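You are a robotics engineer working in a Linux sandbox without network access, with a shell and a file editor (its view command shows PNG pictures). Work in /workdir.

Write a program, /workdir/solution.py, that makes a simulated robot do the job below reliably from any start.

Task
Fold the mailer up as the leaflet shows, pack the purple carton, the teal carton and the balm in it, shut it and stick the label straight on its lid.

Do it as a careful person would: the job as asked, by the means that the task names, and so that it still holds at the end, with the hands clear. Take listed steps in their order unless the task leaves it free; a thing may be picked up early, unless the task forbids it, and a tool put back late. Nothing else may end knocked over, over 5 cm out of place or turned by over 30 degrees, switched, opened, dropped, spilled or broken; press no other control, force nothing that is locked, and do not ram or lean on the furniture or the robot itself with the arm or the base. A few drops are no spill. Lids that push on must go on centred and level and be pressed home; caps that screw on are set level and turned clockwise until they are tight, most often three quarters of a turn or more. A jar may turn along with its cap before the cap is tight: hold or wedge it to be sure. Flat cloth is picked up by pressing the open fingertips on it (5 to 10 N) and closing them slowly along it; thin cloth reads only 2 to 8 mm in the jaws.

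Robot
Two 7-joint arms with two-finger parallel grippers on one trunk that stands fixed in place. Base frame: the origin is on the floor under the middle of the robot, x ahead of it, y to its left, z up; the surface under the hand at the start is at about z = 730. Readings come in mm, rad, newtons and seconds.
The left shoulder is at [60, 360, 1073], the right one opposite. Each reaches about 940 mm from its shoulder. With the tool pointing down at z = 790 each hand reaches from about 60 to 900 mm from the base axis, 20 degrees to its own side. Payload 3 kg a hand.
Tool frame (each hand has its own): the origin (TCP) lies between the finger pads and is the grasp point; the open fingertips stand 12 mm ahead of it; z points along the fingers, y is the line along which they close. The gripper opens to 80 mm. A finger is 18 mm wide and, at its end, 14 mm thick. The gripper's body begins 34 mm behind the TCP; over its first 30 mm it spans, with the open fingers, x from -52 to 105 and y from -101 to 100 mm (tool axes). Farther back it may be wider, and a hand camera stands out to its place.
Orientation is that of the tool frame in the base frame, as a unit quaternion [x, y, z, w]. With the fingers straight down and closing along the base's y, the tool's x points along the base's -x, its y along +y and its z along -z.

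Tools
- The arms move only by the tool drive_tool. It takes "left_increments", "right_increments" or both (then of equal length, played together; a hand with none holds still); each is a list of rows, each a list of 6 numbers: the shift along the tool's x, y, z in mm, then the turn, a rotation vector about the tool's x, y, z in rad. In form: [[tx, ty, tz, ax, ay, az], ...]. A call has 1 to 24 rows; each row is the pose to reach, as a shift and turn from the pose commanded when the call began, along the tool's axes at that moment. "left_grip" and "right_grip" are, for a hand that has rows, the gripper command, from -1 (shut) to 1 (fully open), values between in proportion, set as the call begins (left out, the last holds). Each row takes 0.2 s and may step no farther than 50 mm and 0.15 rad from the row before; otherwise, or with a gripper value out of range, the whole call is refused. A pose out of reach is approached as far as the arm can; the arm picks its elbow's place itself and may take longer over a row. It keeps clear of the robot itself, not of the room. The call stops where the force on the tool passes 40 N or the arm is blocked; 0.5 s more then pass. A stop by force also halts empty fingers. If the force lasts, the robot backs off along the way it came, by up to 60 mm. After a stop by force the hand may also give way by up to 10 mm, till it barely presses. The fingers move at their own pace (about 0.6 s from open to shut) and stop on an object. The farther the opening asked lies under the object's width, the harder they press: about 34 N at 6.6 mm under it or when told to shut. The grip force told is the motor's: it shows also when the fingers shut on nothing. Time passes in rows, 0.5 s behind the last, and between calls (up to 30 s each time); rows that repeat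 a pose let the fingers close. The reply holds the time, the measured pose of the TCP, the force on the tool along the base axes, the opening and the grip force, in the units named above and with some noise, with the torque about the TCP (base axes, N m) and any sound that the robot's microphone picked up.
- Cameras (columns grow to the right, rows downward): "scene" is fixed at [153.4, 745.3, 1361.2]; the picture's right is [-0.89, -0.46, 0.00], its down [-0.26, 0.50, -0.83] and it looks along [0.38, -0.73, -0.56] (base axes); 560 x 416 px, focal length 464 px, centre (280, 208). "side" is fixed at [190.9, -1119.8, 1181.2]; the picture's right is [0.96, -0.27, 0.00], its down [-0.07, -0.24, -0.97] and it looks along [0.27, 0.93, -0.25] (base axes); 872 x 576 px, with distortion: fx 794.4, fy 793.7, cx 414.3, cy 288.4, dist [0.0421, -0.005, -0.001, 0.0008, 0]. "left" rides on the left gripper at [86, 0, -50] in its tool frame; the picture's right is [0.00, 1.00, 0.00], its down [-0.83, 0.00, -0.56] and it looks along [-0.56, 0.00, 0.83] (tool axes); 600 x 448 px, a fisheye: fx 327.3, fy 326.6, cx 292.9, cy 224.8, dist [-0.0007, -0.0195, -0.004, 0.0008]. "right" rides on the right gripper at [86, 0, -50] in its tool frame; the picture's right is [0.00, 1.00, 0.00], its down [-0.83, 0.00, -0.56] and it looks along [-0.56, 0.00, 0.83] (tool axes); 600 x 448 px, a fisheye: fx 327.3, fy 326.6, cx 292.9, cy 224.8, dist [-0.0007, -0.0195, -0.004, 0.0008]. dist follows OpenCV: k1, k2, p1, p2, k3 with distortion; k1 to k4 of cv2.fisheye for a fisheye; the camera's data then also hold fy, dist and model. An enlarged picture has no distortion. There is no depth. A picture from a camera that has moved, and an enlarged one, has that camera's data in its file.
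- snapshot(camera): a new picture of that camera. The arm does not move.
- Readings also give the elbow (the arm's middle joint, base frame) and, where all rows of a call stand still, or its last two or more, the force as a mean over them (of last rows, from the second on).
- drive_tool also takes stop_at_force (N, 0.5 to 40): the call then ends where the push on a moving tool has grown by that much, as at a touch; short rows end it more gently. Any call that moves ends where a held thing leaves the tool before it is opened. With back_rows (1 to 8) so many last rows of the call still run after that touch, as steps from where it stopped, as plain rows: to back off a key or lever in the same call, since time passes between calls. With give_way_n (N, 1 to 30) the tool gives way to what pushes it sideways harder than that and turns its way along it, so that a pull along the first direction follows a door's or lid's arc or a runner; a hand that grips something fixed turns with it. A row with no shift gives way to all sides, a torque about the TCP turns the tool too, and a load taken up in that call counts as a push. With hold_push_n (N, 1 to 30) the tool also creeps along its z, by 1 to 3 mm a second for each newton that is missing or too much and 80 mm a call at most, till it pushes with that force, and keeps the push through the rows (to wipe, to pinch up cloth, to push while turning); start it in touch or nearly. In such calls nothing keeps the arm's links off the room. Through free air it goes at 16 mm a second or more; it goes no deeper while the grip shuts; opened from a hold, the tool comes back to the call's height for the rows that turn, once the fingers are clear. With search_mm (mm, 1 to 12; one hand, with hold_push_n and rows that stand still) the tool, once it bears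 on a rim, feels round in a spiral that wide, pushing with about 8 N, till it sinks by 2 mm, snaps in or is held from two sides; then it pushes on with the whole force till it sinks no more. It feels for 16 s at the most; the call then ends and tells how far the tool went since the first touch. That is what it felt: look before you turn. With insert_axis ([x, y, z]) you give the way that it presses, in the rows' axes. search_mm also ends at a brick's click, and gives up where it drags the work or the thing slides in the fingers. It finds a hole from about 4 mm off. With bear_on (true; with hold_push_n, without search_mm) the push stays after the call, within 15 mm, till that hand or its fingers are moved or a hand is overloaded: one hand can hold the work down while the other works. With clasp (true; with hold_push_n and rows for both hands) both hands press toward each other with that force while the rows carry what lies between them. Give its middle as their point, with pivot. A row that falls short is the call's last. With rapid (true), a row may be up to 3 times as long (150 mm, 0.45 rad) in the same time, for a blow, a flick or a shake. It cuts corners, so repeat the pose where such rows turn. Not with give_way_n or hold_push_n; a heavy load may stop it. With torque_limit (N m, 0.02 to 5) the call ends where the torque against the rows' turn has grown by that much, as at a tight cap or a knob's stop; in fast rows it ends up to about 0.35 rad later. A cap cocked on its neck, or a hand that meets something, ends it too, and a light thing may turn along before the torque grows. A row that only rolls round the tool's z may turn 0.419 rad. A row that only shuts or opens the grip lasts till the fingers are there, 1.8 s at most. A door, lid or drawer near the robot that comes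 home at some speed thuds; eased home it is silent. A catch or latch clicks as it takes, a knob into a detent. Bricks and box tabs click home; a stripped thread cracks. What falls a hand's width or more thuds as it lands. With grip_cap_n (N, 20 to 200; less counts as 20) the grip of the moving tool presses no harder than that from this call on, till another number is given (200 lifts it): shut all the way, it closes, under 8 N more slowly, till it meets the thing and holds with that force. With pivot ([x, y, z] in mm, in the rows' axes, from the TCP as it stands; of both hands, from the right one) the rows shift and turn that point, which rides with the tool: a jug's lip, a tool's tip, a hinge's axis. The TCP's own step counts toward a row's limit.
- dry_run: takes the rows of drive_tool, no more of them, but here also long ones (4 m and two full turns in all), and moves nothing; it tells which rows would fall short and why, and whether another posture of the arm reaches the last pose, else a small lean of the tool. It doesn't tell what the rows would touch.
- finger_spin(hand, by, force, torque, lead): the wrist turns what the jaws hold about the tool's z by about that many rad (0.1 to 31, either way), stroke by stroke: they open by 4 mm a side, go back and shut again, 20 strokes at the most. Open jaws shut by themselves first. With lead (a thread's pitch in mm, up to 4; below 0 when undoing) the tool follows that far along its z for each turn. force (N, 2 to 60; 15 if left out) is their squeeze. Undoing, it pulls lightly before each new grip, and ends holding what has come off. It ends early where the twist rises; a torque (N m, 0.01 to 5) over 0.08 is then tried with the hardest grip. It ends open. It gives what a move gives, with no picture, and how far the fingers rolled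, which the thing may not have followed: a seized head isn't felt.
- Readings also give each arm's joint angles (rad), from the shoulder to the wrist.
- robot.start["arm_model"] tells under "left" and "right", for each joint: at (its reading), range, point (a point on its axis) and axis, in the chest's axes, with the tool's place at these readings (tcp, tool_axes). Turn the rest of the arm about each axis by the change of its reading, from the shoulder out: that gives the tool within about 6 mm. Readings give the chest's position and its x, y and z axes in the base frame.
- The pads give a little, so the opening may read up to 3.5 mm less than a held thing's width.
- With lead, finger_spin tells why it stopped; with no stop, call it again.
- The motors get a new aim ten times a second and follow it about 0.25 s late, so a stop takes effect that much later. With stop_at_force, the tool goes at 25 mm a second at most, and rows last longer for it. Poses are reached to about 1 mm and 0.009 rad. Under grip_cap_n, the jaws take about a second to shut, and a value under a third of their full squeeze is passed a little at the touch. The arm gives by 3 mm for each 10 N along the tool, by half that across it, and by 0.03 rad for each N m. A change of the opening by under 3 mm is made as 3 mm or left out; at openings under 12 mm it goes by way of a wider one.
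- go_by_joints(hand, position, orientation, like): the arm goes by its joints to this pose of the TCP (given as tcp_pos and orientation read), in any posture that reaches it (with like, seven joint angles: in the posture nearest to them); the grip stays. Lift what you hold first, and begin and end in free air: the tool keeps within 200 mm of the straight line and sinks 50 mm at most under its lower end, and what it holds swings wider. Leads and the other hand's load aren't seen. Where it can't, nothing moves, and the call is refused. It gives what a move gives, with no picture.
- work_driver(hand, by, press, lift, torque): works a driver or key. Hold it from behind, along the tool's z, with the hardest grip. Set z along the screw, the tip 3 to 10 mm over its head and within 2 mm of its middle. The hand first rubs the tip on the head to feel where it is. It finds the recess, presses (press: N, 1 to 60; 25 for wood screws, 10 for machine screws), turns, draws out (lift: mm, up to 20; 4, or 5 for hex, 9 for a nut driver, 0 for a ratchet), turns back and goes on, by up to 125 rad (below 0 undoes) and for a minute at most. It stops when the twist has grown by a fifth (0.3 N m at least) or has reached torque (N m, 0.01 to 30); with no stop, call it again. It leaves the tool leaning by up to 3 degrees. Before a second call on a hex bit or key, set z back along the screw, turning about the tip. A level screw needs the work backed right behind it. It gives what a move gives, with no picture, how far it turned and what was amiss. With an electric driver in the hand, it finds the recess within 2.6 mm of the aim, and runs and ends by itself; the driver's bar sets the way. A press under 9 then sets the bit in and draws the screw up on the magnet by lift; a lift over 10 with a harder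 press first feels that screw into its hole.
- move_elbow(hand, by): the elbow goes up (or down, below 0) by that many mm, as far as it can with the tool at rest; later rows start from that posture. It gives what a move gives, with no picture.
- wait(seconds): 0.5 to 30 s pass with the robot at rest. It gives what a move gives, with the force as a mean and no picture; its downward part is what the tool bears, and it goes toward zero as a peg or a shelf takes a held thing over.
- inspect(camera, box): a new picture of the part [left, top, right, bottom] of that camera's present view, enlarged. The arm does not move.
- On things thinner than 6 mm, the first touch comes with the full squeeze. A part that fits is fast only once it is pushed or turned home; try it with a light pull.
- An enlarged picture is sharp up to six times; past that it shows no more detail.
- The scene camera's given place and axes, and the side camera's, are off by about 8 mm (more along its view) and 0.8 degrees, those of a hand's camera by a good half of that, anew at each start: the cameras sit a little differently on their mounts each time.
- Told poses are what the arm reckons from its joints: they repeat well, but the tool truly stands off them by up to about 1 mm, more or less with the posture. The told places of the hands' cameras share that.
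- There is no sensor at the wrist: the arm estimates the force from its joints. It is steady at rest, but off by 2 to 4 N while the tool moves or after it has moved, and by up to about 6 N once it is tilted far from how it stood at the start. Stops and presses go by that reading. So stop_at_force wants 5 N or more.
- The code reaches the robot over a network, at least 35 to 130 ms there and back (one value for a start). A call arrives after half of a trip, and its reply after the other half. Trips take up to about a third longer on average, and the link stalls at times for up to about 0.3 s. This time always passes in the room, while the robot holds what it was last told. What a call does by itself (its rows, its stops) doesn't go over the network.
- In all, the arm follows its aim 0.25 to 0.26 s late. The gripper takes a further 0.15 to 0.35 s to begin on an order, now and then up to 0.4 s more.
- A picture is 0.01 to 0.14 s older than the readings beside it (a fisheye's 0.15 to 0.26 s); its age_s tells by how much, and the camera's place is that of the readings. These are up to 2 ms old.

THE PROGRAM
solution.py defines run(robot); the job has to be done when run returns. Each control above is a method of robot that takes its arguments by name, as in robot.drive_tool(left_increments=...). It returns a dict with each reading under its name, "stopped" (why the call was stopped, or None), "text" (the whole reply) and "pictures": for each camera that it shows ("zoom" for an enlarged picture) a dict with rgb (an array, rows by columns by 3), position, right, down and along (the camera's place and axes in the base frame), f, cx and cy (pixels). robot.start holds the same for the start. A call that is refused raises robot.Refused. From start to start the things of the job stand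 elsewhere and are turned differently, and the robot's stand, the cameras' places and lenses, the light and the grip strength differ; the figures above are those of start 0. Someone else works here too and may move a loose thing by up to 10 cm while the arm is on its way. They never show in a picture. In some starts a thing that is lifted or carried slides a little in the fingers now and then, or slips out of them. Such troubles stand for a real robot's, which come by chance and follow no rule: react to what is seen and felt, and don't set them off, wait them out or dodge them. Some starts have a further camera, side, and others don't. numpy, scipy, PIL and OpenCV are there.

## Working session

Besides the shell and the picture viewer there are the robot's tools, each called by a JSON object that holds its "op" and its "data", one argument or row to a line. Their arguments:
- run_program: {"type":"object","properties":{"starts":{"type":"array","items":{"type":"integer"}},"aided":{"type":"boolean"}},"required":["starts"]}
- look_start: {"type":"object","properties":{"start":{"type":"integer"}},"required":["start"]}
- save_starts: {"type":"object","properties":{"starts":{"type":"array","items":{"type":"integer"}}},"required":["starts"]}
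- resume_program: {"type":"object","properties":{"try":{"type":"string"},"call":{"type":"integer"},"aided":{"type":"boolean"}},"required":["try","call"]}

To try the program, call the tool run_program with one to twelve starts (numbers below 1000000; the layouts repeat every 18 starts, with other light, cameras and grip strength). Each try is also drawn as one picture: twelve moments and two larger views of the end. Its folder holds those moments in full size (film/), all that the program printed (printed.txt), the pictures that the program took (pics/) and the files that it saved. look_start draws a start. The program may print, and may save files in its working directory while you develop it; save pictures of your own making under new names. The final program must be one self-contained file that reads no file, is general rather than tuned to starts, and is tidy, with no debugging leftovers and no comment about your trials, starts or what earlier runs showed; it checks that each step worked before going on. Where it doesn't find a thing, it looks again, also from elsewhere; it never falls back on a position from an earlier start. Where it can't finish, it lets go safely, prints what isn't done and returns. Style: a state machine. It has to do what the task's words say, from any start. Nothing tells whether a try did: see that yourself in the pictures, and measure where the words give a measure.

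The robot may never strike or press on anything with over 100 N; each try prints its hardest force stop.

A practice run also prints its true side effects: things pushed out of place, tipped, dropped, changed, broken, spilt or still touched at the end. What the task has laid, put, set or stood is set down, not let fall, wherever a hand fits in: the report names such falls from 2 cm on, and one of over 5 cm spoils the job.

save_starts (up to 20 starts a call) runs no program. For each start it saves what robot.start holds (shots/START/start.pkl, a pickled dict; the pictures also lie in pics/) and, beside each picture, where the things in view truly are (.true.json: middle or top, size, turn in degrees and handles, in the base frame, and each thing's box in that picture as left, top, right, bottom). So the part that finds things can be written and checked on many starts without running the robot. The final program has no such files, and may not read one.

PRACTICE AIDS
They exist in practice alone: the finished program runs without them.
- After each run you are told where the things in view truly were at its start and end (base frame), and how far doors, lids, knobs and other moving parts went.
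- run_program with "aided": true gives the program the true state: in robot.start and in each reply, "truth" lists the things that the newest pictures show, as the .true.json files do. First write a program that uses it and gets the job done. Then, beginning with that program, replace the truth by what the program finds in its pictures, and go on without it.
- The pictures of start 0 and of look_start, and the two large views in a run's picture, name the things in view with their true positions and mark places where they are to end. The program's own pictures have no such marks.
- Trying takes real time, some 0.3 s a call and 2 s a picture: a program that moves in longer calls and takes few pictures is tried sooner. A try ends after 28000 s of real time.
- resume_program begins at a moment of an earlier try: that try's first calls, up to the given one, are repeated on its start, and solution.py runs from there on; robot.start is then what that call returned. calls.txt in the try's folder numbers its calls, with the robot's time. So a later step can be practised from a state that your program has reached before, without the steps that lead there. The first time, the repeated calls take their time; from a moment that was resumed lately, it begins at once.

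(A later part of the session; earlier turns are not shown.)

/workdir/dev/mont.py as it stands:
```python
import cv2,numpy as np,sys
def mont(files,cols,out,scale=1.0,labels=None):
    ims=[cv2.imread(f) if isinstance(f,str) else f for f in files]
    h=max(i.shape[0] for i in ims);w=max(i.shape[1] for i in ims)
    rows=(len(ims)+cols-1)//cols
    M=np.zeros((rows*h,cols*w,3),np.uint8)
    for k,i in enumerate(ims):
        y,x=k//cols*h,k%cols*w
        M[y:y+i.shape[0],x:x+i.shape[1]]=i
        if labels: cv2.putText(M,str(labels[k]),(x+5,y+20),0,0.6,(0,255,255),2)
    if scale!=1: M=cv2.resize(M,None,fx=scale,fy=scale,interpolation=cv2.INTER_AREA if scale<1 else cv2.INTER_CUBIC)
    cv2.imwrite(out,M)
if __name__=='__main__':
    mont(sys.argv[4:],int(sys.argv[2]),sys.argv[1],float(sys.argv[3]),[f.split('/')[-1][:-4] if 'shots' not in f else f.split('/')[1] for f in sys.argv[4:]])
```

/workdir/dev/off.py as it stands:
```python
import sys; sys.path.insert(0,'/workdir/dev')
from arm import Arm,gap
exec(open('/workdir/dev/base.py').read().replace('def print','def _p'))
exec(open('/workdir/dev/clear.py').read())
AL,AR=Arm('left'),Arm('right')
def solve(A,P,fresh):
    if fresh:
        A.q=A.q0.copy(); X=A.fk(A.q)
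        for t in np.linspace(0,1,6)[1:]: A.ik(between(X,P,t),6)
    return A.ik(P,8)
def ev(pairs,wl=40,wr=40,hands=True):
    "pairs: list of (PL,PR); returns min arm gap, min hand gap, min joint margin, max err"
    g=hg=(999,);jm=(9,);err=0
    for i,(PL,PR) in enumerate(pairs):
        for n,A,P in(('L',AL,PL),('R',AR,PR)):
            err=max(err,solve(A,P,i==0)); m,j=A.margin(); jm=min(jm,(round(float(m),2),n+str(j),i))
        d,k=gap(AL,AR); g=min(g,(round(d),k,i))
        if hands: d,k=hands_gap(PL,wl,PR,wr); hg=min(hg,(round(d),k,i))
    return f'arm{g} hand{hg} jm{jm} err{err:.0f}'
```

```bash
cd /workdir; ls; ls dev; cat dev/base.py; cat dev/steps.py; cat dev/mk.sh dev/last.sh
```

```text
dev
pics
runs
shots
solution.py
start0
v
arm.py
base.py
cam.py
clear.py
fake.py
last.sh
mk.sh
mont.py
off.py
steps.py
tops.py
import numpy as np, cv2, math, time
np.set_printoptions(suppress=True,linewidth=200,formatter={'float_kind':lambda x:'%.1f'%x})
from scipy.spatial.transform import Rotation as Rot

DOWN=np.diag([-1.,1,-1])
def Rz(d): return Rot.from_euler('z',d,degrees=True).as_matrix()
def Ry(d): return Rot.from_euler('y',d,degrees=True).as_matrix()
def Rx(d): return Rot.from_euler('x',d,degrees=True).as_matrix()
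def T(p=(0,0,0),R=None):
    m=np.eye(4); m[:3,3]=p
    if R is not None: m[:3,:3]=R
    return m
def tool(R,point,at):
    "pose with tool point `point` at place `at`"
    return T(np.asarray(at,float)-R@np.asarray(point,float),R)
inv=np.linalg.inv
def sind(a): return math.sin(math.radians(a))
def cosd(a): return math.cos(math.radians(a))
def grip(w): return float(np.clip(w/40-1,-1,1))
HANDS=('left','right')
KNOWN=['t','chest position','chest axes']+[h+x for h in HANDS for x in ('_tcp_pos','_orientation','_ft_force','_wrist_torque','_gripper_width','_gripper_force','_joint angles','_elbow'," joints allow a turn about the tool's z of")]
def print(*a):
    open('log.txt','a').write(' '.join(str(x) for x in a)+'\n')
def between(A,B,t):
    rv=Rot.from_matrix(A[:3,:3].T@B[:3,:3]).as_rotvec()
    return T(A[:3,3]+(B[:3,3]-A[:3,3])*t,A[:3,:3]@Rot.from_rotvec(rv*t).as_matrix())
def apart(A,B):
    return np.linalg.norm(A[:3,3]-B[:3,3]),Rot.from_matrix(A[:3,:3].T@B[:3,:3]).magnitude()
class Bot:
    def __init__(s,robot):
        s.r=robot; s.last=robot.start
        s.cmd={h:s.pose(h) for h in HANDS}
        s.tr={}; s.note(robot.start); s.M=np.eye(4)
    def note(s,r):
        if 'left_tcp_pos' in r: s.last=r
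        s.fresh=[t['name'] for t in r.get('truth',[])]
        for t in r.get('truth',[]): s.tr[t['name']]=t
        return r
    def pose(s,h): return T(s.last[h+'_tcp_pos'],Rot.from_quat(s.last[h+'_orientation']).as_matrix())
    def force(s,h): return np.array(s.last[h+'_ft_force'])
    def width(s,h): return s.last[h+'_gripper_width']
    def move(s,left=None,right=None,step=40,turn=0.14,lw=None,rw=None,**kw):
        paths={h:([p] if isinstance(p,np.ndarray) else list(p)) for h,p in zip(HANDS,(left,right)) if p is not None}
        n=max(len(p) for p in paths.values())
        for p in paths.values(): p+= [p[-1]]*(n-len(p))
        rows={h:[] for h in paths}; prev={h:s.cmd[h] for h in paths}
        for k in range(n):
            m=1
            for h in paths:
                d,a=apart(prev[h],paths[h][k]); m=max(m,math.ceil(d/step),math.ceil(a/turn))
            for h in paths:
                rows[h]+=[between(prev[h],paths[h][k],j/m) for j in range(1,m+1)]; prev[h]=paths[h][k]
        N=len(next(iter(rows.values())))
        for i in range(0,N,24):
            a=dict(kw)
            for h in rows:
                I=inv(s.cmd[h])
                a[h+'_increments']=[[float(x) for x in list((I@P)[:3,3])+list(Rot.from_matrix((I@P)[:3,:3]).as_rotvec())] for P in rows[h][i:i+24]]
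            if lw is not None: a['left_grip']=grip(lw)
            if rw is not None: a['right_grip']=grip(rw)
            s.note(s.r.drive_tool(**a))
            for h in rows: s.cmd[h]=rows[h][i:i+24][-1]
            for line in s.last['text'].split('\n'):
                if line.split(':')[0] not in KNOWN and 'stops so far' not in line and 'ruth' not in line and 'mean force' not in line: print('  TEXT',line[:200])
            if 'out of reach' in s.last['text']:
                for h in rows:
                    if apart(s.cmd[h],s.pose(h))[0]>12: s.cmd[h]=s.pose(h)
                raise RuntimeError('reach')
            if s.last['stopped']:
                for h in (HANDS if 'force on the tool passed' in s.last['text'] else rows): s.cmd[h]=s.pose(h)
                break
        return s.last
    def go(s,h,P,w=None,**kw):
        return s.move(**{h:P,h[0]+'w':w},**kw)
    def setw(s,h,w,**kw): return s.go(h,[s.cmd[h]],w,**kw)
    def settle(s,h,P,n=2,tol=0.3):
        s.go(h,P)
        for _ in range(n):
            Q=s.pose(h); d,a=apart(P,Q)
            if d<tol and a<0.003: break
            s.go(h,P@inv(Q)@s.cmd[h])
        s.cmd[h]=P.copy()
    # practice only
    def trueM(s):
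        t=s.tr['mailer']; s.M=T([t['centre'][0],t['centre'][1],730],Rz(t['yaw']+90)); return s.M
    def angles(s):
        return ' '.join('%s=%.0f'%(''.join(w[0] for w in n.split()[1:]).upper(),s.tr[n]['now']) for n in sorted(s.fresh) if abs(s.tr[n].get('now',0))>1.5)
    def say(s,tag,hands=HANDS):
        I=inv(s.M); t=s.tr.get('mailer',{})
        c=(I@np.append(t.get('centre',[0,0,0]),1))[:3]
        o=f"[{s.last['t']:.0f}] {tag}: {s.angles()} | M {c[0]:.0f},{c[1]:.0f},{c[2]:.0f} {t.get('yaw')} t{t.get('tilt')}"
        for h in hands:
            o+=f" | {h[0].upper()} {np.round((I@s.pose(h))[:3,3]).astype(int)} d{np.round(I[:3,:3]@(s.cmd[h][:3,3]-s.pose(h)[:3,3]),1)} F{np.round(I[:3,:3]@s.force(h)).astype(int)} w{s.width(h):.0f}"
        print(o+(s.check() if hasattr(s,'check') else ''))
    def zoom(s,c,P,size=300):
        pic=s.r.start['pictures'].get(c) if c in('side','scene') and c in s.r.start.get('pictures',{}) else None
        if pic is None:
            if not hasattr(s,'fixed'): s.fixed={}
            if c not in s.fixed or c in HANDS: s.fixed[c]=s.r.snapshot(camera=c)['pictures'][c]
            pic=s.fixed[c]
        W=(s.M@np.append(P,1))[:3]
        uv=project(pic,W); r=size/2*pic['f']/np.linalg.norm(W-pic['position'])
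        H,Wd=pic['rgb'].shape[:2]
        box=[max(0,uv[0]-r),max(0,uv[1]-r*.7),min(Wd-1,uv[0]+r),min(H-1,uv[1]+r*.7)]
        return s.note(s.r.inspect(camera=c,box=[int(x) for x in box]))
    def snap(s,c): return s.note(s.r.snapshot(camera=c))['pictures'][c]
def project(pic,P):
    P=np.asarray(P,float)-np.asarray(pic['position'])
    x,y,z=P@np.asarray(pic['right']),P@np.asarray(pic['down']),P@np.asarray(pic['along'])
    f=pic['f'];fy=pic.get('fy',f);m=pic.get('model')
    if m=='fisheye':
        r=np.hypot(x,y)+1e-9; t=np.arctan2(r,z); k=pic['dist']
        td=t*(1+k[0]*t**2+k[1]*t**4+k[2]*t**6+k[3]*t**8)
        td=np.where(t>1.35,9,td)
        a,b=x/r*td,y/r*td
    else:
        z=np.maximum(z,1e-3)
        a,b=x/z,y/z
        if m:
            k1,k2,p1,p2,k3=pic['dist']; r2=a*a+b*b; s=1+k1*r2+k2*r2*r2+k3*r2**3
            a,b=a*s+2*p1*a*b+p2*(r2+2*a*a),b*s+p1*(r2+2*b*b)+2*p2*a*b
    return np.stack([f*a+pic['cx'],fy*b+pic['cy']],-1)

def ori(yaw,du=0,dv=0): return Ry(du)@Rx(-dv)@Rz(yaw)@DOWN
SIDE={1:'left',-1:'right'}
TIP=np.array([0,0,12.])
def press(b,h,P,depth=6):
    "P: pose at which the fingertips just touch the card"
    sh=np.array([60,360 if h=='left' else -360])-P[:2,3]; sh/=np.linalg.norm(sh)
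    b.go(h,T([0,0,6])@P)
    b.go(h,[P,T([*(sh*depth*0.3),-depth])@P],step=3)
def up(P,z): return T([0,0,z])@P
def both(f): return dict(left=f(1),right=f(-1))
def drag(b,M2):
    M=b.trueM()
    def two(M,z): return dict(left=M@tool(ori(-90),TIP,[0,130,z]),right=M@tool(ori(90),TIP,[0,-130,z]))
    b.move(**two(M,100),lw=40,rw=40)
    b.move(**two(M,10))
    b.move(**two(M,-1),step=3)
    b.move(**two(M2,-1),step=8,turn=0.03); b.say('dragged')
    b.move(**two(M2,100)); M=b.trueM(); print(M[:3,3],b.tr['mailer']['yaw'])
def dry(b,**paths):
    a={}
    for h,p in paths.items():
        I=inv(b.cmd[h]); a[h+'_increments']=[[float(x) for x in list((I@P)[:3,3])+list(Rot.from_matrix((I@P)[:3,:3]).as_rotvec())] for P in p]
    r=b.r.dry_run(**a); return r
def mark(b,name): print(f'--- {name} done at t={b.last["t"]:.1f}')
EAR=dict(u=85,v=95,L=57,pre=4.5,tilt=-8,r=44)
WING=dict(u=198,v=87,L=54,pre=6.5,tilt=0,r=42)
def raise_pair(b,F):
    M=b.trueM(); w=60
    def L(s,a,pre): return M@tool(ori(0,0,s*4),[0,s*w/2,12],[F['u'],s*(F['v']+(F['L']-pre)*cosd(a)+1.5*sind(a)),(F['L']-pre)*sind(a)+0.5])
    b.move(**both(lambda s:[up(L(s,0,-6),45),up(L(s,0,-6),6)]),lw=w,rw=w)
    b.move(**both(lambda s:[L(s,0,-6),L(s,0,F['pre'])]),step=4); b.say('in')
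    b.move(**both(lambda s:[L(s,a,F['pre']) for a in (8,16,24,31)]),step=5); b.say('s1')
    b.move(**both(lambda s:[L(s,20,1),L(s,12,-8),up(L(s,12,-8),35)]),step=12); b.say('s1 off')
def crease_pair(b,F,hold=0):
    M=b.M
    def P(s,a,r,dz=12,lean=0):
        return M@tool(ori(-90*s,F['tilt']*min(1,a/90),s*lean),[-9,0,12],[F['u'],s*(F['v']+r*cosd(a)+1.5*sind(a)),max(1,1.5+r*sind(a)-1.5*cosd(a)-dz)])
    L=F['L']
    b.move(**both(lambda s:[up(P(s,0,L+6),60),up(P(s,0,L+6),8)]),lw=0,rw=0); b.move(**both(lambda s:P(s,0,L+6)),step=4); b.say('ready')
    b.move(**both(lambda s:[P(s,a,L-p) for a,p in ((5,1),(15,2),(30,2),(45,1),(60,0),(75,0))]+[P(s,90,L,L-F['r'])]),step=8); b.say('90')
    b.move(**both(lambda s:[P(s,a,F['r'],0,(a-90)*.2) for a in range(100,171,10)]),step=8); b.say('170')
    if hold: b.note(b.r.wait(seconds=hold)); b.say('held')
    b.move(**both(lambda s:[P(s,a,F['r'],0,(a-90)*.2) for a in range(160,79,-20)]),step=16); b.say('rel')
    b.move(**both(lambda s:up(b.cmd[SIDE[s]],40)))
def front_wall(b,top=152,hold=6):
    M=b.trueM(); w=56; lean=12
    H=M@tool(ori(-90,-2,22),[9,0,12],[92,55,4])
    def P(a,pre=0):
        r=np.interp(a,[78,110],[55.5,46])
        if a<=78: d,r=7,62.5-pre
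        else: d=0
        return M@tool(ori(90,-lean,-15),[0,w/2,12-d],[-61.5-r*cosd(a)-1.5*sind(a),-42,1.5+r*sind(a)-1.5*cosd(a)])
    b.move(left=up(H,80),right=up(P(0,-8),80),lw=80,rw=w)
    b.move(left=up(H,8),right=up(P(0,-8),20)); press(b,'left',H,8); b.say('hold')
    b.go('right',[P(0,-8),P(0,0),P(0,3)],step=8); b.say('in')
    for A in ((5,10),(15,20,30),(40,50,60),(70,78,90,100),(110,120,130),(top,)):
        b.go('right',[P(a,np.interp(a,[0,15,45],[3,3,0])) for a in A],step=8); b.say(f'a={A[-1]}')
    b.note(b.r.wait(seconds=hold))
    b.go('right',[P(a) for a in range(top-15,79,-15)]+[P(70,-6)],step=14); b.say('rel')
    b.move(left=up(H,100),right=up(b.cmd['right'],80)); b.say('up')

def about(axis,point,a): return tool(Rot.from_rotvec(np.radians(a)*np.array(axis,float)).as_matrix(),point,point)
def wall_tilt(k,a): return about((0,k,0),(k*61.5,0,1.5),90-a)
def front_grip(s,v,a=88,out=0,z=36):
    return wall_tilt(-1,a)@tool(ori(-90*s,0,s*out),TIP,[-61.5,v,z])
def hold_front(b,s,v,a=88,out=0,z=36):
    h=SIDE[s]; G=b.M@front_grip(s,v,a,out,z)
    b.go(h,[up(G,70)],44); b.go(h,G,step=15); b.setw(h,0); b.say('hold front')
    return G
def let_go(b,h,w=30,z=80):
    b.setw(h,w); P=b.cmd[h]; b.go(h,[P@T([0,0,-35]),up(P@T([0,0,-35]),z-35)])
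def park(b,s):
    b.go(SIDE[s],b.M@tool(ori(-45*s),TIP,[-20,s*260,230]))
def lid_pose(a,beta): return about((0,-1,0),(61.5,0,1.5),a)@about((0,-1,0),(124,0,1.5),beta-a)
def back_wall(b,d=52,lean=24,hv=-42,top=150,hold=7):
    M=b.trueM(); h,o='left','right'
    G=tool(ori(0,lean),TIP,[124+d,87,21]); H=M@tool(ori(0,-6),[9,0,12],[-27,hv,3])
    b.move(left=up(M@G,80),right=up(H,100),lw=40,rw=80)
    b.go(o,up(H,10),step=20); press(b,o,H,10); b.say('hold')
    b.go(h,M@G,step=15); b.setw(h,0); b.say('wing')
    for A in ((8,16,24),(32,40,50),(65,80,100),(115,128,140),(top,)):
        b.go(h,[M@lid_pose(a,0)@G for a in A],step=8); b.say(f'a={A[-1]}')
    b.note(b.r.wait(seconds=hold)); b.say('held')
    b.go(h,[M@lid_pose(*a)@G for a in((130,0),(110,0),(90,0))],step=10); b.say('back')
    let_go(b,h); b.go(o,up(H,110)); b.say('off')
def hold_side(b,s):
    H=b.M@tool(ori(-90*s,0,-s*6),[-9,0,12],[0,s*183,3]); h=SIDE[s]
    b.go(h,[up(H,110),up(H,12)],80); press(b,h,H,8); b.say('hold side'); return H
def ear(b,s,k,top=140,hold=5,a0=None):
    h=SIDE[s]; r=34
    yaw,lean,start={(1,1):(-90,12,0),(-1,1):(90,12,0),(-1,-1):(90,0,-4),(1,-1):(90,0,14)}[s,k]
    G=tool(ori(yaw,0,s*lean),TIP,[k*61.5,s*(95+r),40])
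    P=lambda t,a=87:b.M@wall_tilt(k,a)@about((0,0,s*k),(k*61.5,s*95,0),t)@G
    a0=a0 or (76 if k>0 else 86)
    b.go(h,up(P(start,a0),75),60); b.go(h,P(start,a0),step=15); b.setw(h,0); b.say(f'ear {s} {k}')
    b.go(h,[P(t) for t in np.linspace(start,top,9)],turn=0.13); b.say('twisted')
    b.note(b.r.wait(seconds=hold))
    b.go(h,[P(t) for t in np.linspace(top,84,4)]); let_go(b,h,24); b.say('ear done')
def ears(b,s):
    H=hold_side(b,-s); ear(b,s,-1); ear(b,s,1); b.go(SIDE[-s],up(H,110))
def dirv(a): return np.array([cosd(a),sind(a)])
def chain(a,f,r=61.5): return np.array([98.4,1.5])+62.6*dirv(a)+7*dirv(a+f/2)+r*dirv(a+f)
def lift_sides(b,hold=5):
    M=b.trueM(); w=50
    def L(s,a,f,pre=0,over=0,lean=4):
        e=chain(a,f,61.5-pre-over)+1.5*dirv(a+f-90)
        return M@tool(ori(0,0,s*lean),[0,s*w/2,12],[0,s*e[0],e[1]+0.5])
    b.move(**both(lambda s:[up(L(s,0,0,-8),90),up(L(s,0,0,-8),8)]),lw=w,rw=w)
    b.move(**both(lambda s:[L(s,0,0,-8),L(s,0,0,5)]),step=4); b.say('in')
    for A in (((3,3,5,0,4),(6,6,5,0,4),(10,10,5,0,4)),((15,15,5,1,4),(22,20,4,2,5),(30,26,3,4,6)),((38,34,0,9,8),(46,42,0,11,10)),((54,52,0,12,14),(60,58,0,12,18))):
        b.move(**both(lambda s:[L(s,*a) for a in A]),step=6); b.say(f'{A[-1]}')
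    b.note(b.r.wait(seconds=hold))
    b.move(**both(lambda s:[L(s,*a) for a in((46,42,0,11,10),(34,32,0,10,8),(26,24,-4,8,8))]),step=12); b.say('rel')
    b.move(**both(lambda s:up(b.cmd[SIDE[s]],70)))
def tip_box(b,s,hs=None,v=45,top=84,hold=6,lean=0):
    hs=hs or s; h=SIDE[hs]; M=b.M
    G=front_grip(hs,-s*v,87,lean*hs*s,17)
    b.go(h,up(M@G,90),40); b.go(h,[up(M@G,12)],step=20); b.go(h,M@G,step=6); b.setw(h,0); b.say('grip')
    P=lambda a:M@up(about((-s,0,0),(0,s*98.4,1.5),a)@G,-2*min(1,a/20))
    for A in ((8,16,24),(32,40,48),(56,64,72),(78,top)):
        b.go(h,[P(a) for a in A],step=14); b.say(f'roll {A[-1]}')
    b.note(b.r.wait(seconds=hold))
    b.go(h,[P(a) for a in np.linspace(top,0,11)[1:]],step=22); b.say('down')
    let_go(b,h,30,100); b.say('off')
def hold_back(b,s,a0=68,beta=-20,to=91):
    h=SIDE[s]; G=tool(ori(0,22),TIP,[124+54,s*87,22])
    P=lambda a,be:b.M@lid_pose(a,be)@G
    b.go(h,up(P(a0,beta),70),40); b.go(h,P(a0,beta),step=15); b.setw(h,0); b.say('wing')
    b.go(h,P(to,beta+to-a0),step=8); b.say('back up')
def roll_side(b,s,helper=None,u=0):
    h=SIDE[s]; M=b.M
    def F(a,f,r,gap,lean,back):
        e=chain(a,f,r)+1.5*dirv(a+f-90)
        return M@tool(ori(0,0,s*lean),[0,-s*(gap/2+13.2*back),12],[u,s*e[0],e[1]])
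    S=F(30,0,64,0,0,1)
    b.go(h,[up(S,80),S],0); b.say('ready')
    b.go(h,[F(39,0,50,0,0,1),F(55,2,50,0,4,1),F(70,6,51,0,8,1),F(85,12,52,0,12,1)],step=8); b.say('p1')
    b.go(h,[F(87,30,52,64,15,1),F(87,45,52,64,15,1),F(87,60,52,64,15,1)],64,step=6); b.say('p2')
    if helper: helper()
    b.go(h,[F(87,78,39,64,15,0),F(87,92,39,64,15,0),F(88,105,39,64,15,0)],step=5); b.say('p3'); b.zoom('side',[0,s*90,50],260)
    for f,r,g,lean in ((120,40,50,12),(135,41,41,9),(150,42,33,6),(162,43,25,3),(172,43,17,0)):
        b.go(h,[F(89,f,r,g,lean,0)]*2,g,step=6); b.say(f'f={f}')
    b.go(h,[F(90,180,43,10,0,0)]*3,0); b.say('shut'); b.zoom('side',[0,s*90,50],260)
#!/bin/bash
# mk.sh: solution.py = helpers + steps + stdin (body of go(b))
cat dev/base.py dev/clear.py dev/steps.py > solution.py
echo "def go(b):" >> solution.py
cat - >> solution.py
cat >> solution.py <<'F'
def run(robot):
    b=Bot(robot)
    try: go(b)
    except RuntimeError as e: print('ABORT',e)
F
#!/bin/bash
# last.sh [cols] [scale]: print the newest run's log and make a montage of its pictures
R=$(ls -d runs/* | tail -1); echo $R; cat $R/printed.txt $R/log.txt
F=$(ls $R/pics/*.png | grep -v '/000_' | grep -E "${3:-zoom}")
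[ -n "$F" ] && python3 dev/mont.py v/a.png ${1:-3} ${2:-0.7} $F
```

```bash
cd /workdir; ls -d tries/* 2>/dev/null | tail -5; ls -d */ | head -80; cat dev/fake.py; cat dev/clear.py | head -120
```

```text
dev/
pics/
runs/
shots/
start0/
v/
exec(open('/workdir/dev/off.py').read())
class _R:
    def wait(s,**k): return {}
class Fake(Bot):
    def __init__(s,M,quiet=False):
        s.M=M; s.r=_R(); s.last={'t':0}; s.w={'left':80,'right':80}; s.A={'left':AL,'right':AR}; s.quiet=quiet
        for A in (AL,AR): A.q=A.q0.copy()
        s.cmd={h:s.A[h].fk(s.A[h].q) for h in HANDS}; s.reset()
    def reset(s): s.g=(999,);s.hg=(999,);s.jm=(9,);s.err=0
    def note(s,r): return r
    def trueM(s): return s.M
    def zoom(s,*a): pass
    def pose(s,h): return s.cmd[h]
    def move(s,left=None,right=None,step=40,turn=0.14,lw=None,rw=None,**kw):
        paths={h:([p] if isinstance(p,np.ndarray) else list(p)) for h,p in zip(HANDS,(left,right)) if p is not None}
        n=max(len(p) for p in paths.values())
        for p in paths.values(): p+= [p[-1]]*(n-len(p))
        if lw is not None: s.w['left']=lw
        if rw is not None: s.w['right']=rw
        for k in range(n):
            m=1; prev=dict(s.cmd)
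            for h in paths:
                d,a=apart(prev[h],paths[h][k]); m=max(m,math.ceil(d/45),math.ceil(a/.25))
            for j in range(1,m+1):
                for h in paths:
                    s.cmd[h]=between(prev[h],paths[h][k],j/m); s.err=max(s.err,s.A[h].ik(s.cmd[h],7)); mm,jj=s.A[h].margin(); s.jm=min(s.jm,(round(float(mm),2),h[0]+str(jj)))
                d,kk=gap(AL,AR); s.g=min(s.g,(round(d),kk))
                if j==m or j%2==0:
                    d,kk=hands_gap(s.cmd['left'],s.w['left'],s.cmd['right'],s.w['right']); s.hg=min(s.hg,(round(d),kk))
        return s.last
    def say(s,tag,hands=None):
        bad=s.g[0]<28 or s.hg[0]<8 or s.jm[0]<0.12 or s.err>2
        if bad or not s.quiet: print('  ','!!' if bad else '  ',tag,'arm',s.g,'hand',s.hg,'jm',s.jm,'err%.0f'%s.err)
        s.reset()
exec(open('/workdir/dev/steps.py').read())
def mark(b,n): pass
LAY=((225,65),(285,220),(350,15),(360,150))

# ---- practice only: clearance checks
def _panels():
    P={'base':(None,None,None,[(-61.5,-98.3),(61.5,-98.3),(61.5,98.3),(-61.5,98.3)])}
    rect=lambda a,b,c,d:[(a,c),(b,c),(b,d),(a,d)]
    P['front wall']=('base',(-61.5,0),(0,1),rect(-124,-61.5,-95,95))
    P['back wall']=('base',(61.5,0),(0,-1),rect(61.5,124,-95,95))
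    P['lid']=('back wall',(124,0),(0,-1),rect(124,244,-87,87))
    P['tuck flap']=('lid',(244,0),(0,-1),[(244,-83),(285,-83),(300,-68),(300,68),(285,83),(244,83)])
    for s,n in((1,'left'),(-1,'right')):
        m=lambda pts:[(u,s*v) for u,v in pts]
        for k,w in((-1,'front'),(1,'back')):
            P[f'{n} {w} ear']=(w+' wall',(0,s*95),(s,0),m([(k*64,95),(k*121,95),(k*119,130),(k*106,152),(k*64,152)]))
        P[n+' lid wing']=('lid',(0,s*87),(s,0),m([(127,87),(238,87),(219,141),(178,141),(146,120)]))
        P[n+' outer wall']=('base',(0,s*98.4),(s,0),m(rect(-63,63,98.4,161)))
        P[n+' wall top']=(n+' outer wall',(0,s*161),(s,0),m(rect(-60,60,161,168)))
        P[n+' inner wall']=(n+' wall top',(0,s*168),(s,0),m([(-60,168),(60,168),(56.5,229.5),(-56.5,229.5)]))
    return P
_P=_panels()
def _frames(ang):
    F={}
    for n,(par,pt,ax,_) in _P.items():
        if par is None: F[n]=np.eye(4); continue
        R=Rot.from_rotvec(np.radians(ang.get(n,0))*np.array([*ax,0.])).as_matrix()
        F[n]=F[par]@tool(R,[*pt,1.5],[*pt,1.5])
    return F
def _fill(poly,step=5):
    poly=np.array(poly,np.float32); lo,hi=poly.min(0),poly.max(0)
    pts=[(x,y) for x in np.arange(lo[0],hi[0],step*2) for y in np.arange(lo[1],hi[1],step*2) if cv2.pointPolygonTest(poly,(float(x),float(y)),False)>=0]
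    for a,c in zip(poly,np.roll(poly,-1,0)):
        pts+=list(np.linspace(a,c,int(np.linalg.norm(a-c)/3)+2))
    return np.c_[np.array(pts),np.full(len(pts),1.5),np.ones(len(pts))]
_PP={n:_fill(p[3]) for n,p in _P.items()}
def _boxes(w):
    B={'body':[(-21,21,-98,98,-46,-34),(-31,31,-102,102,-85,-46),(-31,31,-70,70,-100,-85)],'box':[(-52,-30,-20,20,-78,-42)],
       'cam':[(78,105,-16,16,-74,-46),(30,80,-10,10,-85,-58)],'wrist':[(-44,44,-30,30,-270,-100),(-30,30,-44,44,-270,-100)]}
    B['finger']=[(-10.5,10.5,*sorted((s*w/2,s*(w/2+y))),z0,z1) for s in(1,-1) for y,z0,z1 in((18,-14,-5.5),(25,-34,-14))]
    B['tip']=[(-9,9,*sorted((s*w/2,s*(w/2+13.2))),-5.5,12) for s in(1,-1)]
    return {k:np.array(v,float) for k,v in B.items()}
def _sd(pts,bx):
    c=(bx[:,0::2]+bx[:,1::2])/2; e=(bx[:,1::2]-bx[:,0::2])/2
    q=np.abs(pts[:,None,:3]-c)-e
    return (np.linalg.norm(np.maximum(q,0),axis=2)+np.minimum(q.max(2),0)).min()
def _edges(bx):
    o=[]
    for b in bx:
        for i in range(3):
            t=np.linspace(b[2*i],b[2*i+1],int((b[2*i+1]-b[2*i])/7)+2); j,k=(i+1)%3,(i+2)%3
            for a in b[2*j:2*j+2]:
                for c in b[2*k:2*k+2]:
                    p=np.ones((len(t),4)); p[:,i]=t; p[:,j]=a; p[:,k]=c; o.append(p)
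    return np.vstack(o)
def hands_gap(A,wa,B,wb):
    if np.linalg.norm(A[:3,3]-B[:3,3])>480: return 999,''
    best=(999,'')
    for X,wx,Y,wy,f in((A,wa,B,wb,0),(B,wb,A,wa,1)):
        by=_boxes(wy); al=np.vstack(list(by.values()))
        for n,bx in _boxes(wx).items():
            p=_edges(bx)@(inv(Y)@X).T; d=_sd(p,al)
            if d<best[0]: m=min(by,key=lambda k:_sd(p,by[k])); best=(d,f'{m}/{n}' if f else f'{n}/{m}')
    return best
def card_gaps(H,w,ang,limit=4):
    F=_frames(ang); o=[]
    for part,bx in _boxes(w).items():
        if part=='tip': continue
        z=(_edges(bx)@H.T)[:,2].min()
        if z<limit: o.append(f'{part}/table {z:.0f}')
        for n in _P:
            d=_sd(_PP[n]@(inv(H)@F[n]).T,bx)-1.5
            if d<limit: o.append(f'{part}/{n} {d:.0f}')
    return o
def _check(s):
    ang={n[7:]:t['now'] for n,t in s.tr.items() if 'now' in t and n.startswith('mailer ')}
    t=s.tr['mailer']; I=inv(T([t['centre'][0],t['centre'][1],730],Rz(t['yaw']+90)))
    o=[h[0].upper()+':'+x for h in HANDS if s.pose(h)[2,3]<1020 for x in card_gaps(I@s.pose(h),s.width(h),ang)]
    d,n=hands_gap(s.pose('left'),s.width('left'),s.pose('right'),s.width('right'))
    if d<15: o.append(f'HANDS {n} {d:.0f}')
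    return ' !'+', '.join(o) if o else ''
Bot.check=_check
```

```bash
cd /workdir; ls runs | tail -30; ls runs/045_start0 runs/045_start0/pics; cat runs/045_start0/log.txt; sed -n '/^def go(b)/,$p' solution.py; tail -45 runs/045_start0/calls.txt | cut -c1-220
```

```text
016_start0
017_start0
018_start0
019_start0
020_start0
021_start0
022_start0
023_start0
024_start0
025_start0
026_start0
027_start0
028_start0
029_start0
030_start0
031_start0
032_start0
033_start0
034_start0
035_start0
036_start0
037_start0
038_start0
039_start0
040_start0
041_start0
042_start0
043_start0
044_start0
045_start0
runs/045_start0:
calls.txt
film
film.png
log.txt
pics
printed.txt
solution.py

runs/045_start0/pics:
171_scene.json
171_scene.png
187_side.json
187_side.png
188_zoom.json
188_zoom.png
196_zoom.json
196_zoom.png
[264] start: BW=67 FW=86 LBE=81 LFE=81 LOW=39 RBE=81 RFE=81 ROW=38 | M 0,-0,1 -89.0 t0 | L [-67 -47 128] d[0.0 0.0 0.0] F[-1  1  1] w30 | R [ -10 -562  282] d[0.0 0.0 0.0] F[0 1 1] w80
[268] hold front: BW=67 FW=89 LBE=81 LFE=84 LOW=39 RBE=81 RFE=84 ROW=38 | M 1,1,2 -89.0 t0 | L [-62  68  50] d[-0.7 0.1 -0.5] F[-1  1  1] w3 | R [ -10 -562  282] d[-0.1 0.1 0.2] F[0 0 0] w80 !L:finger/front wall -0
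[272] ready: FW=89 LBE=81 LFE=85 LOW=39 ROW=38 | M 1,-0,2 -89.0 t0 | L [-62  67  50] d[-0.4 0.4 -2.2] F[-3  0  9] w3 | R [   2 -228   78] d[-1.7 -0.1 1.0] F[1 0 0] w0 !L:finger/front wall -1
[276] p1: FW=89 LBE=81 LFE=85 LOW=39 RBE=88 RFE=89 RIW=4 ROW=86 RWT=5 | M 1,1,2 -89.0 t0 | L [-62  67  50] d[-0.4 0.3 -2.1] F[-1 -1  8] w3 | R [   2 -115  131] d[-2.1 0.8 0.8] F[-2 -2 -1] w0 !L:finger/front wall -1
[279] p2: FW=89 LBE=81 LFE=85 LOW=39 RBE=96 RFE=90 RIW=14 ROW=90 RWT=39 | M 1,1,1 -89.0 t0 | L [-62  67  50] d[-0.4 0.3 -2.1] F[-2  0  9] w3 | R [   2 -102  100] d[-2.2 -0.0 0.0] F[0 0 3] w64 !L:finger/front wall -1
[282] free: BW=67 FW=88 LFE=83 RBE=97 RFE=90 RIW=12 ROW=90 RWT=41 | M 1,1,1 -89.0 t0 | L [-62  73 159] d[-1.3 -0.6 -1.4] F[-1  2  0] w30 | R [   2 -103   99] d[-2.3 0.3 0.4] F[0 0 1] w64
[288] wing: BW=67 LBE=80 LLW=90 L=-85 RBE=97 RFE=90 RIW=10 ROW=90 RWT=42 | M 1,2,1 -89.0 t0 | L [152  87  70] d[-0.9 -0.5 -0.3] F[2 3 0] w3 | R [   2 -103   99] d[-2.2 0.5 0.5] F[-2 -1  2] w64 !L:body/left lid wing -2, L:finger/left lid wing -1
[290] back up: BW=86 LBE=81 LLW=90 L=-82 RBE=90 RFE=90 RIW=10 RLW=96 ROW=90 RWT=44 | M -3,0,2 -89.0 t1 | L [118  87  99] d[-1.1 -0.0 -0.3] F[ 1  2 -1] w3 | R [   2 -103   99] d[-2.2 0.4 0.4] F[-1 -1  2] w64 !L:body/left lid wing -1, L:finger/left lid wing -0
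[293] p3: BW=86 FW=87 LBE=81 LLW=90 L=-82 RBE=90 RFE=90 RIW=11 ROW=90 RWT=89 | M -3,0,2 -89.0 t0 | L [118  87  99] d[-0.9 0.0 0.0] F[ 0  1 -1] w3 | R [  3 -92  64] d[-2.5 0.7 0.4] F[-1 -1  2] w64 !L:body/left lid wing -1, L:finger/left lid wing -0
[294] f=120: BW=86 FW=87 LBE=81 LLW=90 L=-82 RBE=89 RFE=89 RIW=17 ROW=88 RWT=98 | M -4,0,2 -89.0 t0 | L [118  87  99] d[-0.8 0.1 0.0] F[ 0  1 -1] w3 | R [  3 -85  57] d[-2.8 -0.1 -0.4] F[-1  0  4] w50 !L:body/left lid wing -1, L:finger/left lid wing -1
[295] f=135: BW=86 FW=87 LBE=81 LLW=89 L=-82 RBE=90 RFE=89 RIW=33 ROW=88 RWT=98 | M -3,-1,2 -88.0 t0 | L [118  86  99] d[-0.9 0.5 0.0] F[ 0  0 -1] w3 | R [  2 -85  48] d[-2.4 -0.0 -0.4] F[0 1 4] w42 !L:body/left lid wing -1, L:finger/left lid wing -3
[296] f=150: BW=86 FW=87 LBE=81 LLW=90 L=-82 RBE=89 RFE=89 RIW=50 ROW=89 RWT=98 | M -3,-1,2 -88.0 t0 | L [118  87  99] d[-1.2 0.1 0.0] F[ 0  0 -1] w3 | R [  3 -87  41] d[-3.1 -0.1 0.3] F[0 1 2] w33 !L:body/left lid wing -1, L:finger/left lid wing -2, R:finger/right outer wall 2, R:finger/right wall top 4
[298] f=162: BW=86 FW=87 LBE=81 LLW=89 L=-82 RBE=89 RFE=90 RIW=61 ROW=89 RWT=98 | M -3,-2,2 -88.0 t0 | L [118  87  99] d[-1.1 0.4 0.0] F[ 0 -2 -1] w3 | R [  3 -90  36] d[-2.7 -0.3 0.5] F[1 1 1] w25 !L:body/left lid wing -1, L:finger/left lid wing -1, R:body/right outer wall 4, R:body/right wall top 4, R:finger/right front ear 4, R:finger/right back ear 4, R:finger/right outer wall 0, R:finger/right wall top 1
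[299] f=172: BW=86 FW=87 LBE=81 LLW=90 L=-82 RBE=90 RFE=90 RIW=72 ROW=89 RWT=92 | M -3,-2,2 -88.0 t0 | L [118  87  98] d[-0.9 0.4 0.9] F[ 0 -1 -4] w3 | R [  3 -91  36] d[-2.7 -1.9 -1.4] F[0 1 2] w22 !L:body/left lid wing -2, L:finger/left lid wing -1, R:body/right outer wall 4, R:body/right wall top 4, R:finger/right front ear 3, R:finger/right back ear 3, R:finger/right outer wall -1, R:finger/right wall top -1
[300] shut: BW=86 FW=87 LBE=81 LLW=90 L=-82 RBE=90 RFE=90 RIW=90 ROW=90 RWT=78 | M -3,-3,2 -88.0 t0 | L [118  86  98] d[-0.8 0.7 1.1] F[ 0 -2 -4] w3 | R [  3 -93  36] d[-3.3 -1.6 -3.1] F[0 2 7] w17 !L:body/left lid wing -2, L:finger/left lid wing -1, R:body/right wall top 3, R:body/right inner wall 3, R:finger/right front ear 2, R:finger/right back ear 2, R:finger/right outer wall -1, R:finger/right wall top -0, R:finger/right inner wall 4
--- roll done at t=300.5
  TEXT right hand out of reach, approached as far as the arm can: row 3 (row 3: the arm would meet the other arm; short by 17.0 mm and 0.0 rad)
ABORT reach
def go(b):
    b.snap('scene'); b.trueM(); b.say('start')
    G=hold_front(b,1,66,89,8,38); b.go('left',up(G,-2))
    def helper():
        let_go(b,'left',30,110); b.say('free'); hold_back(b,1)
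    roll_side(b,-1,helper); mark(b,'roll')
    let_go(b,'right',40); b.say('r off'); let_go(b,'left'); b.say('l off'); b.zoom('side',[0,-90,50],300)
def run(robot):
    b=Bot(robot)
    try: go(b)
    except RuntimeError as e: print('ABORT',e)
113 227.2 s drive_tool
114 233.8 s wait
115 236.6 s drive_tool
116 238.2 s drive_tool
117 239.8 s drive_tool
118 239.9 s snapshot
119 240.0 s inspect
120 241.2 s drive_tool
121 242.5 s drive_tool
122 243.5 s drive_tool
123 244.7 s drive_tool
124 246.5 s drive_tool
125 248.3 s drive_tool
126 250.2 s drive_tool
127 251.3 s drive_tool
128 258.0 s wait
129 260.5 s drive_tool
130 262.1 s drive_tool
131 263.5 s drive_tool
132 263.5 s snapshot
133 264.9 s drive_tool
134 266.9 s drive_tool
135 268.5 s drive_tool
136 269.2 s drive_tool
137 272.0 s drive_tool
138 276.4 s drive_tool
139 278.8 s drive_tool
140 280.4 s drive_tool
141 282.1 s drive_tool
142 285.3 s drive_tool
143 286.9 s drive_tool
144 288.2 s drive_tool
145 290.0 s drive_tool
146 292.6 s drive_tool
147 292.7 s snapshot
148 292.8 s inspect
149 293.9 s drive_tool
150 295.1 s drive_tool
151 296.3 s drive_tool
152 297.8 s drive_tool
153 299.3 s drive_tool
154 300.5 s drive_tool
155 300.6 s inspect
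156 302.7 s drive_tool
157 303.9 s drive_tool
```

```bash
cd /workdir; bash dev/last.sh 2 0.9 >/dev/null; ls v
```

```text
a.png
b.png
c.png
tops.png
```

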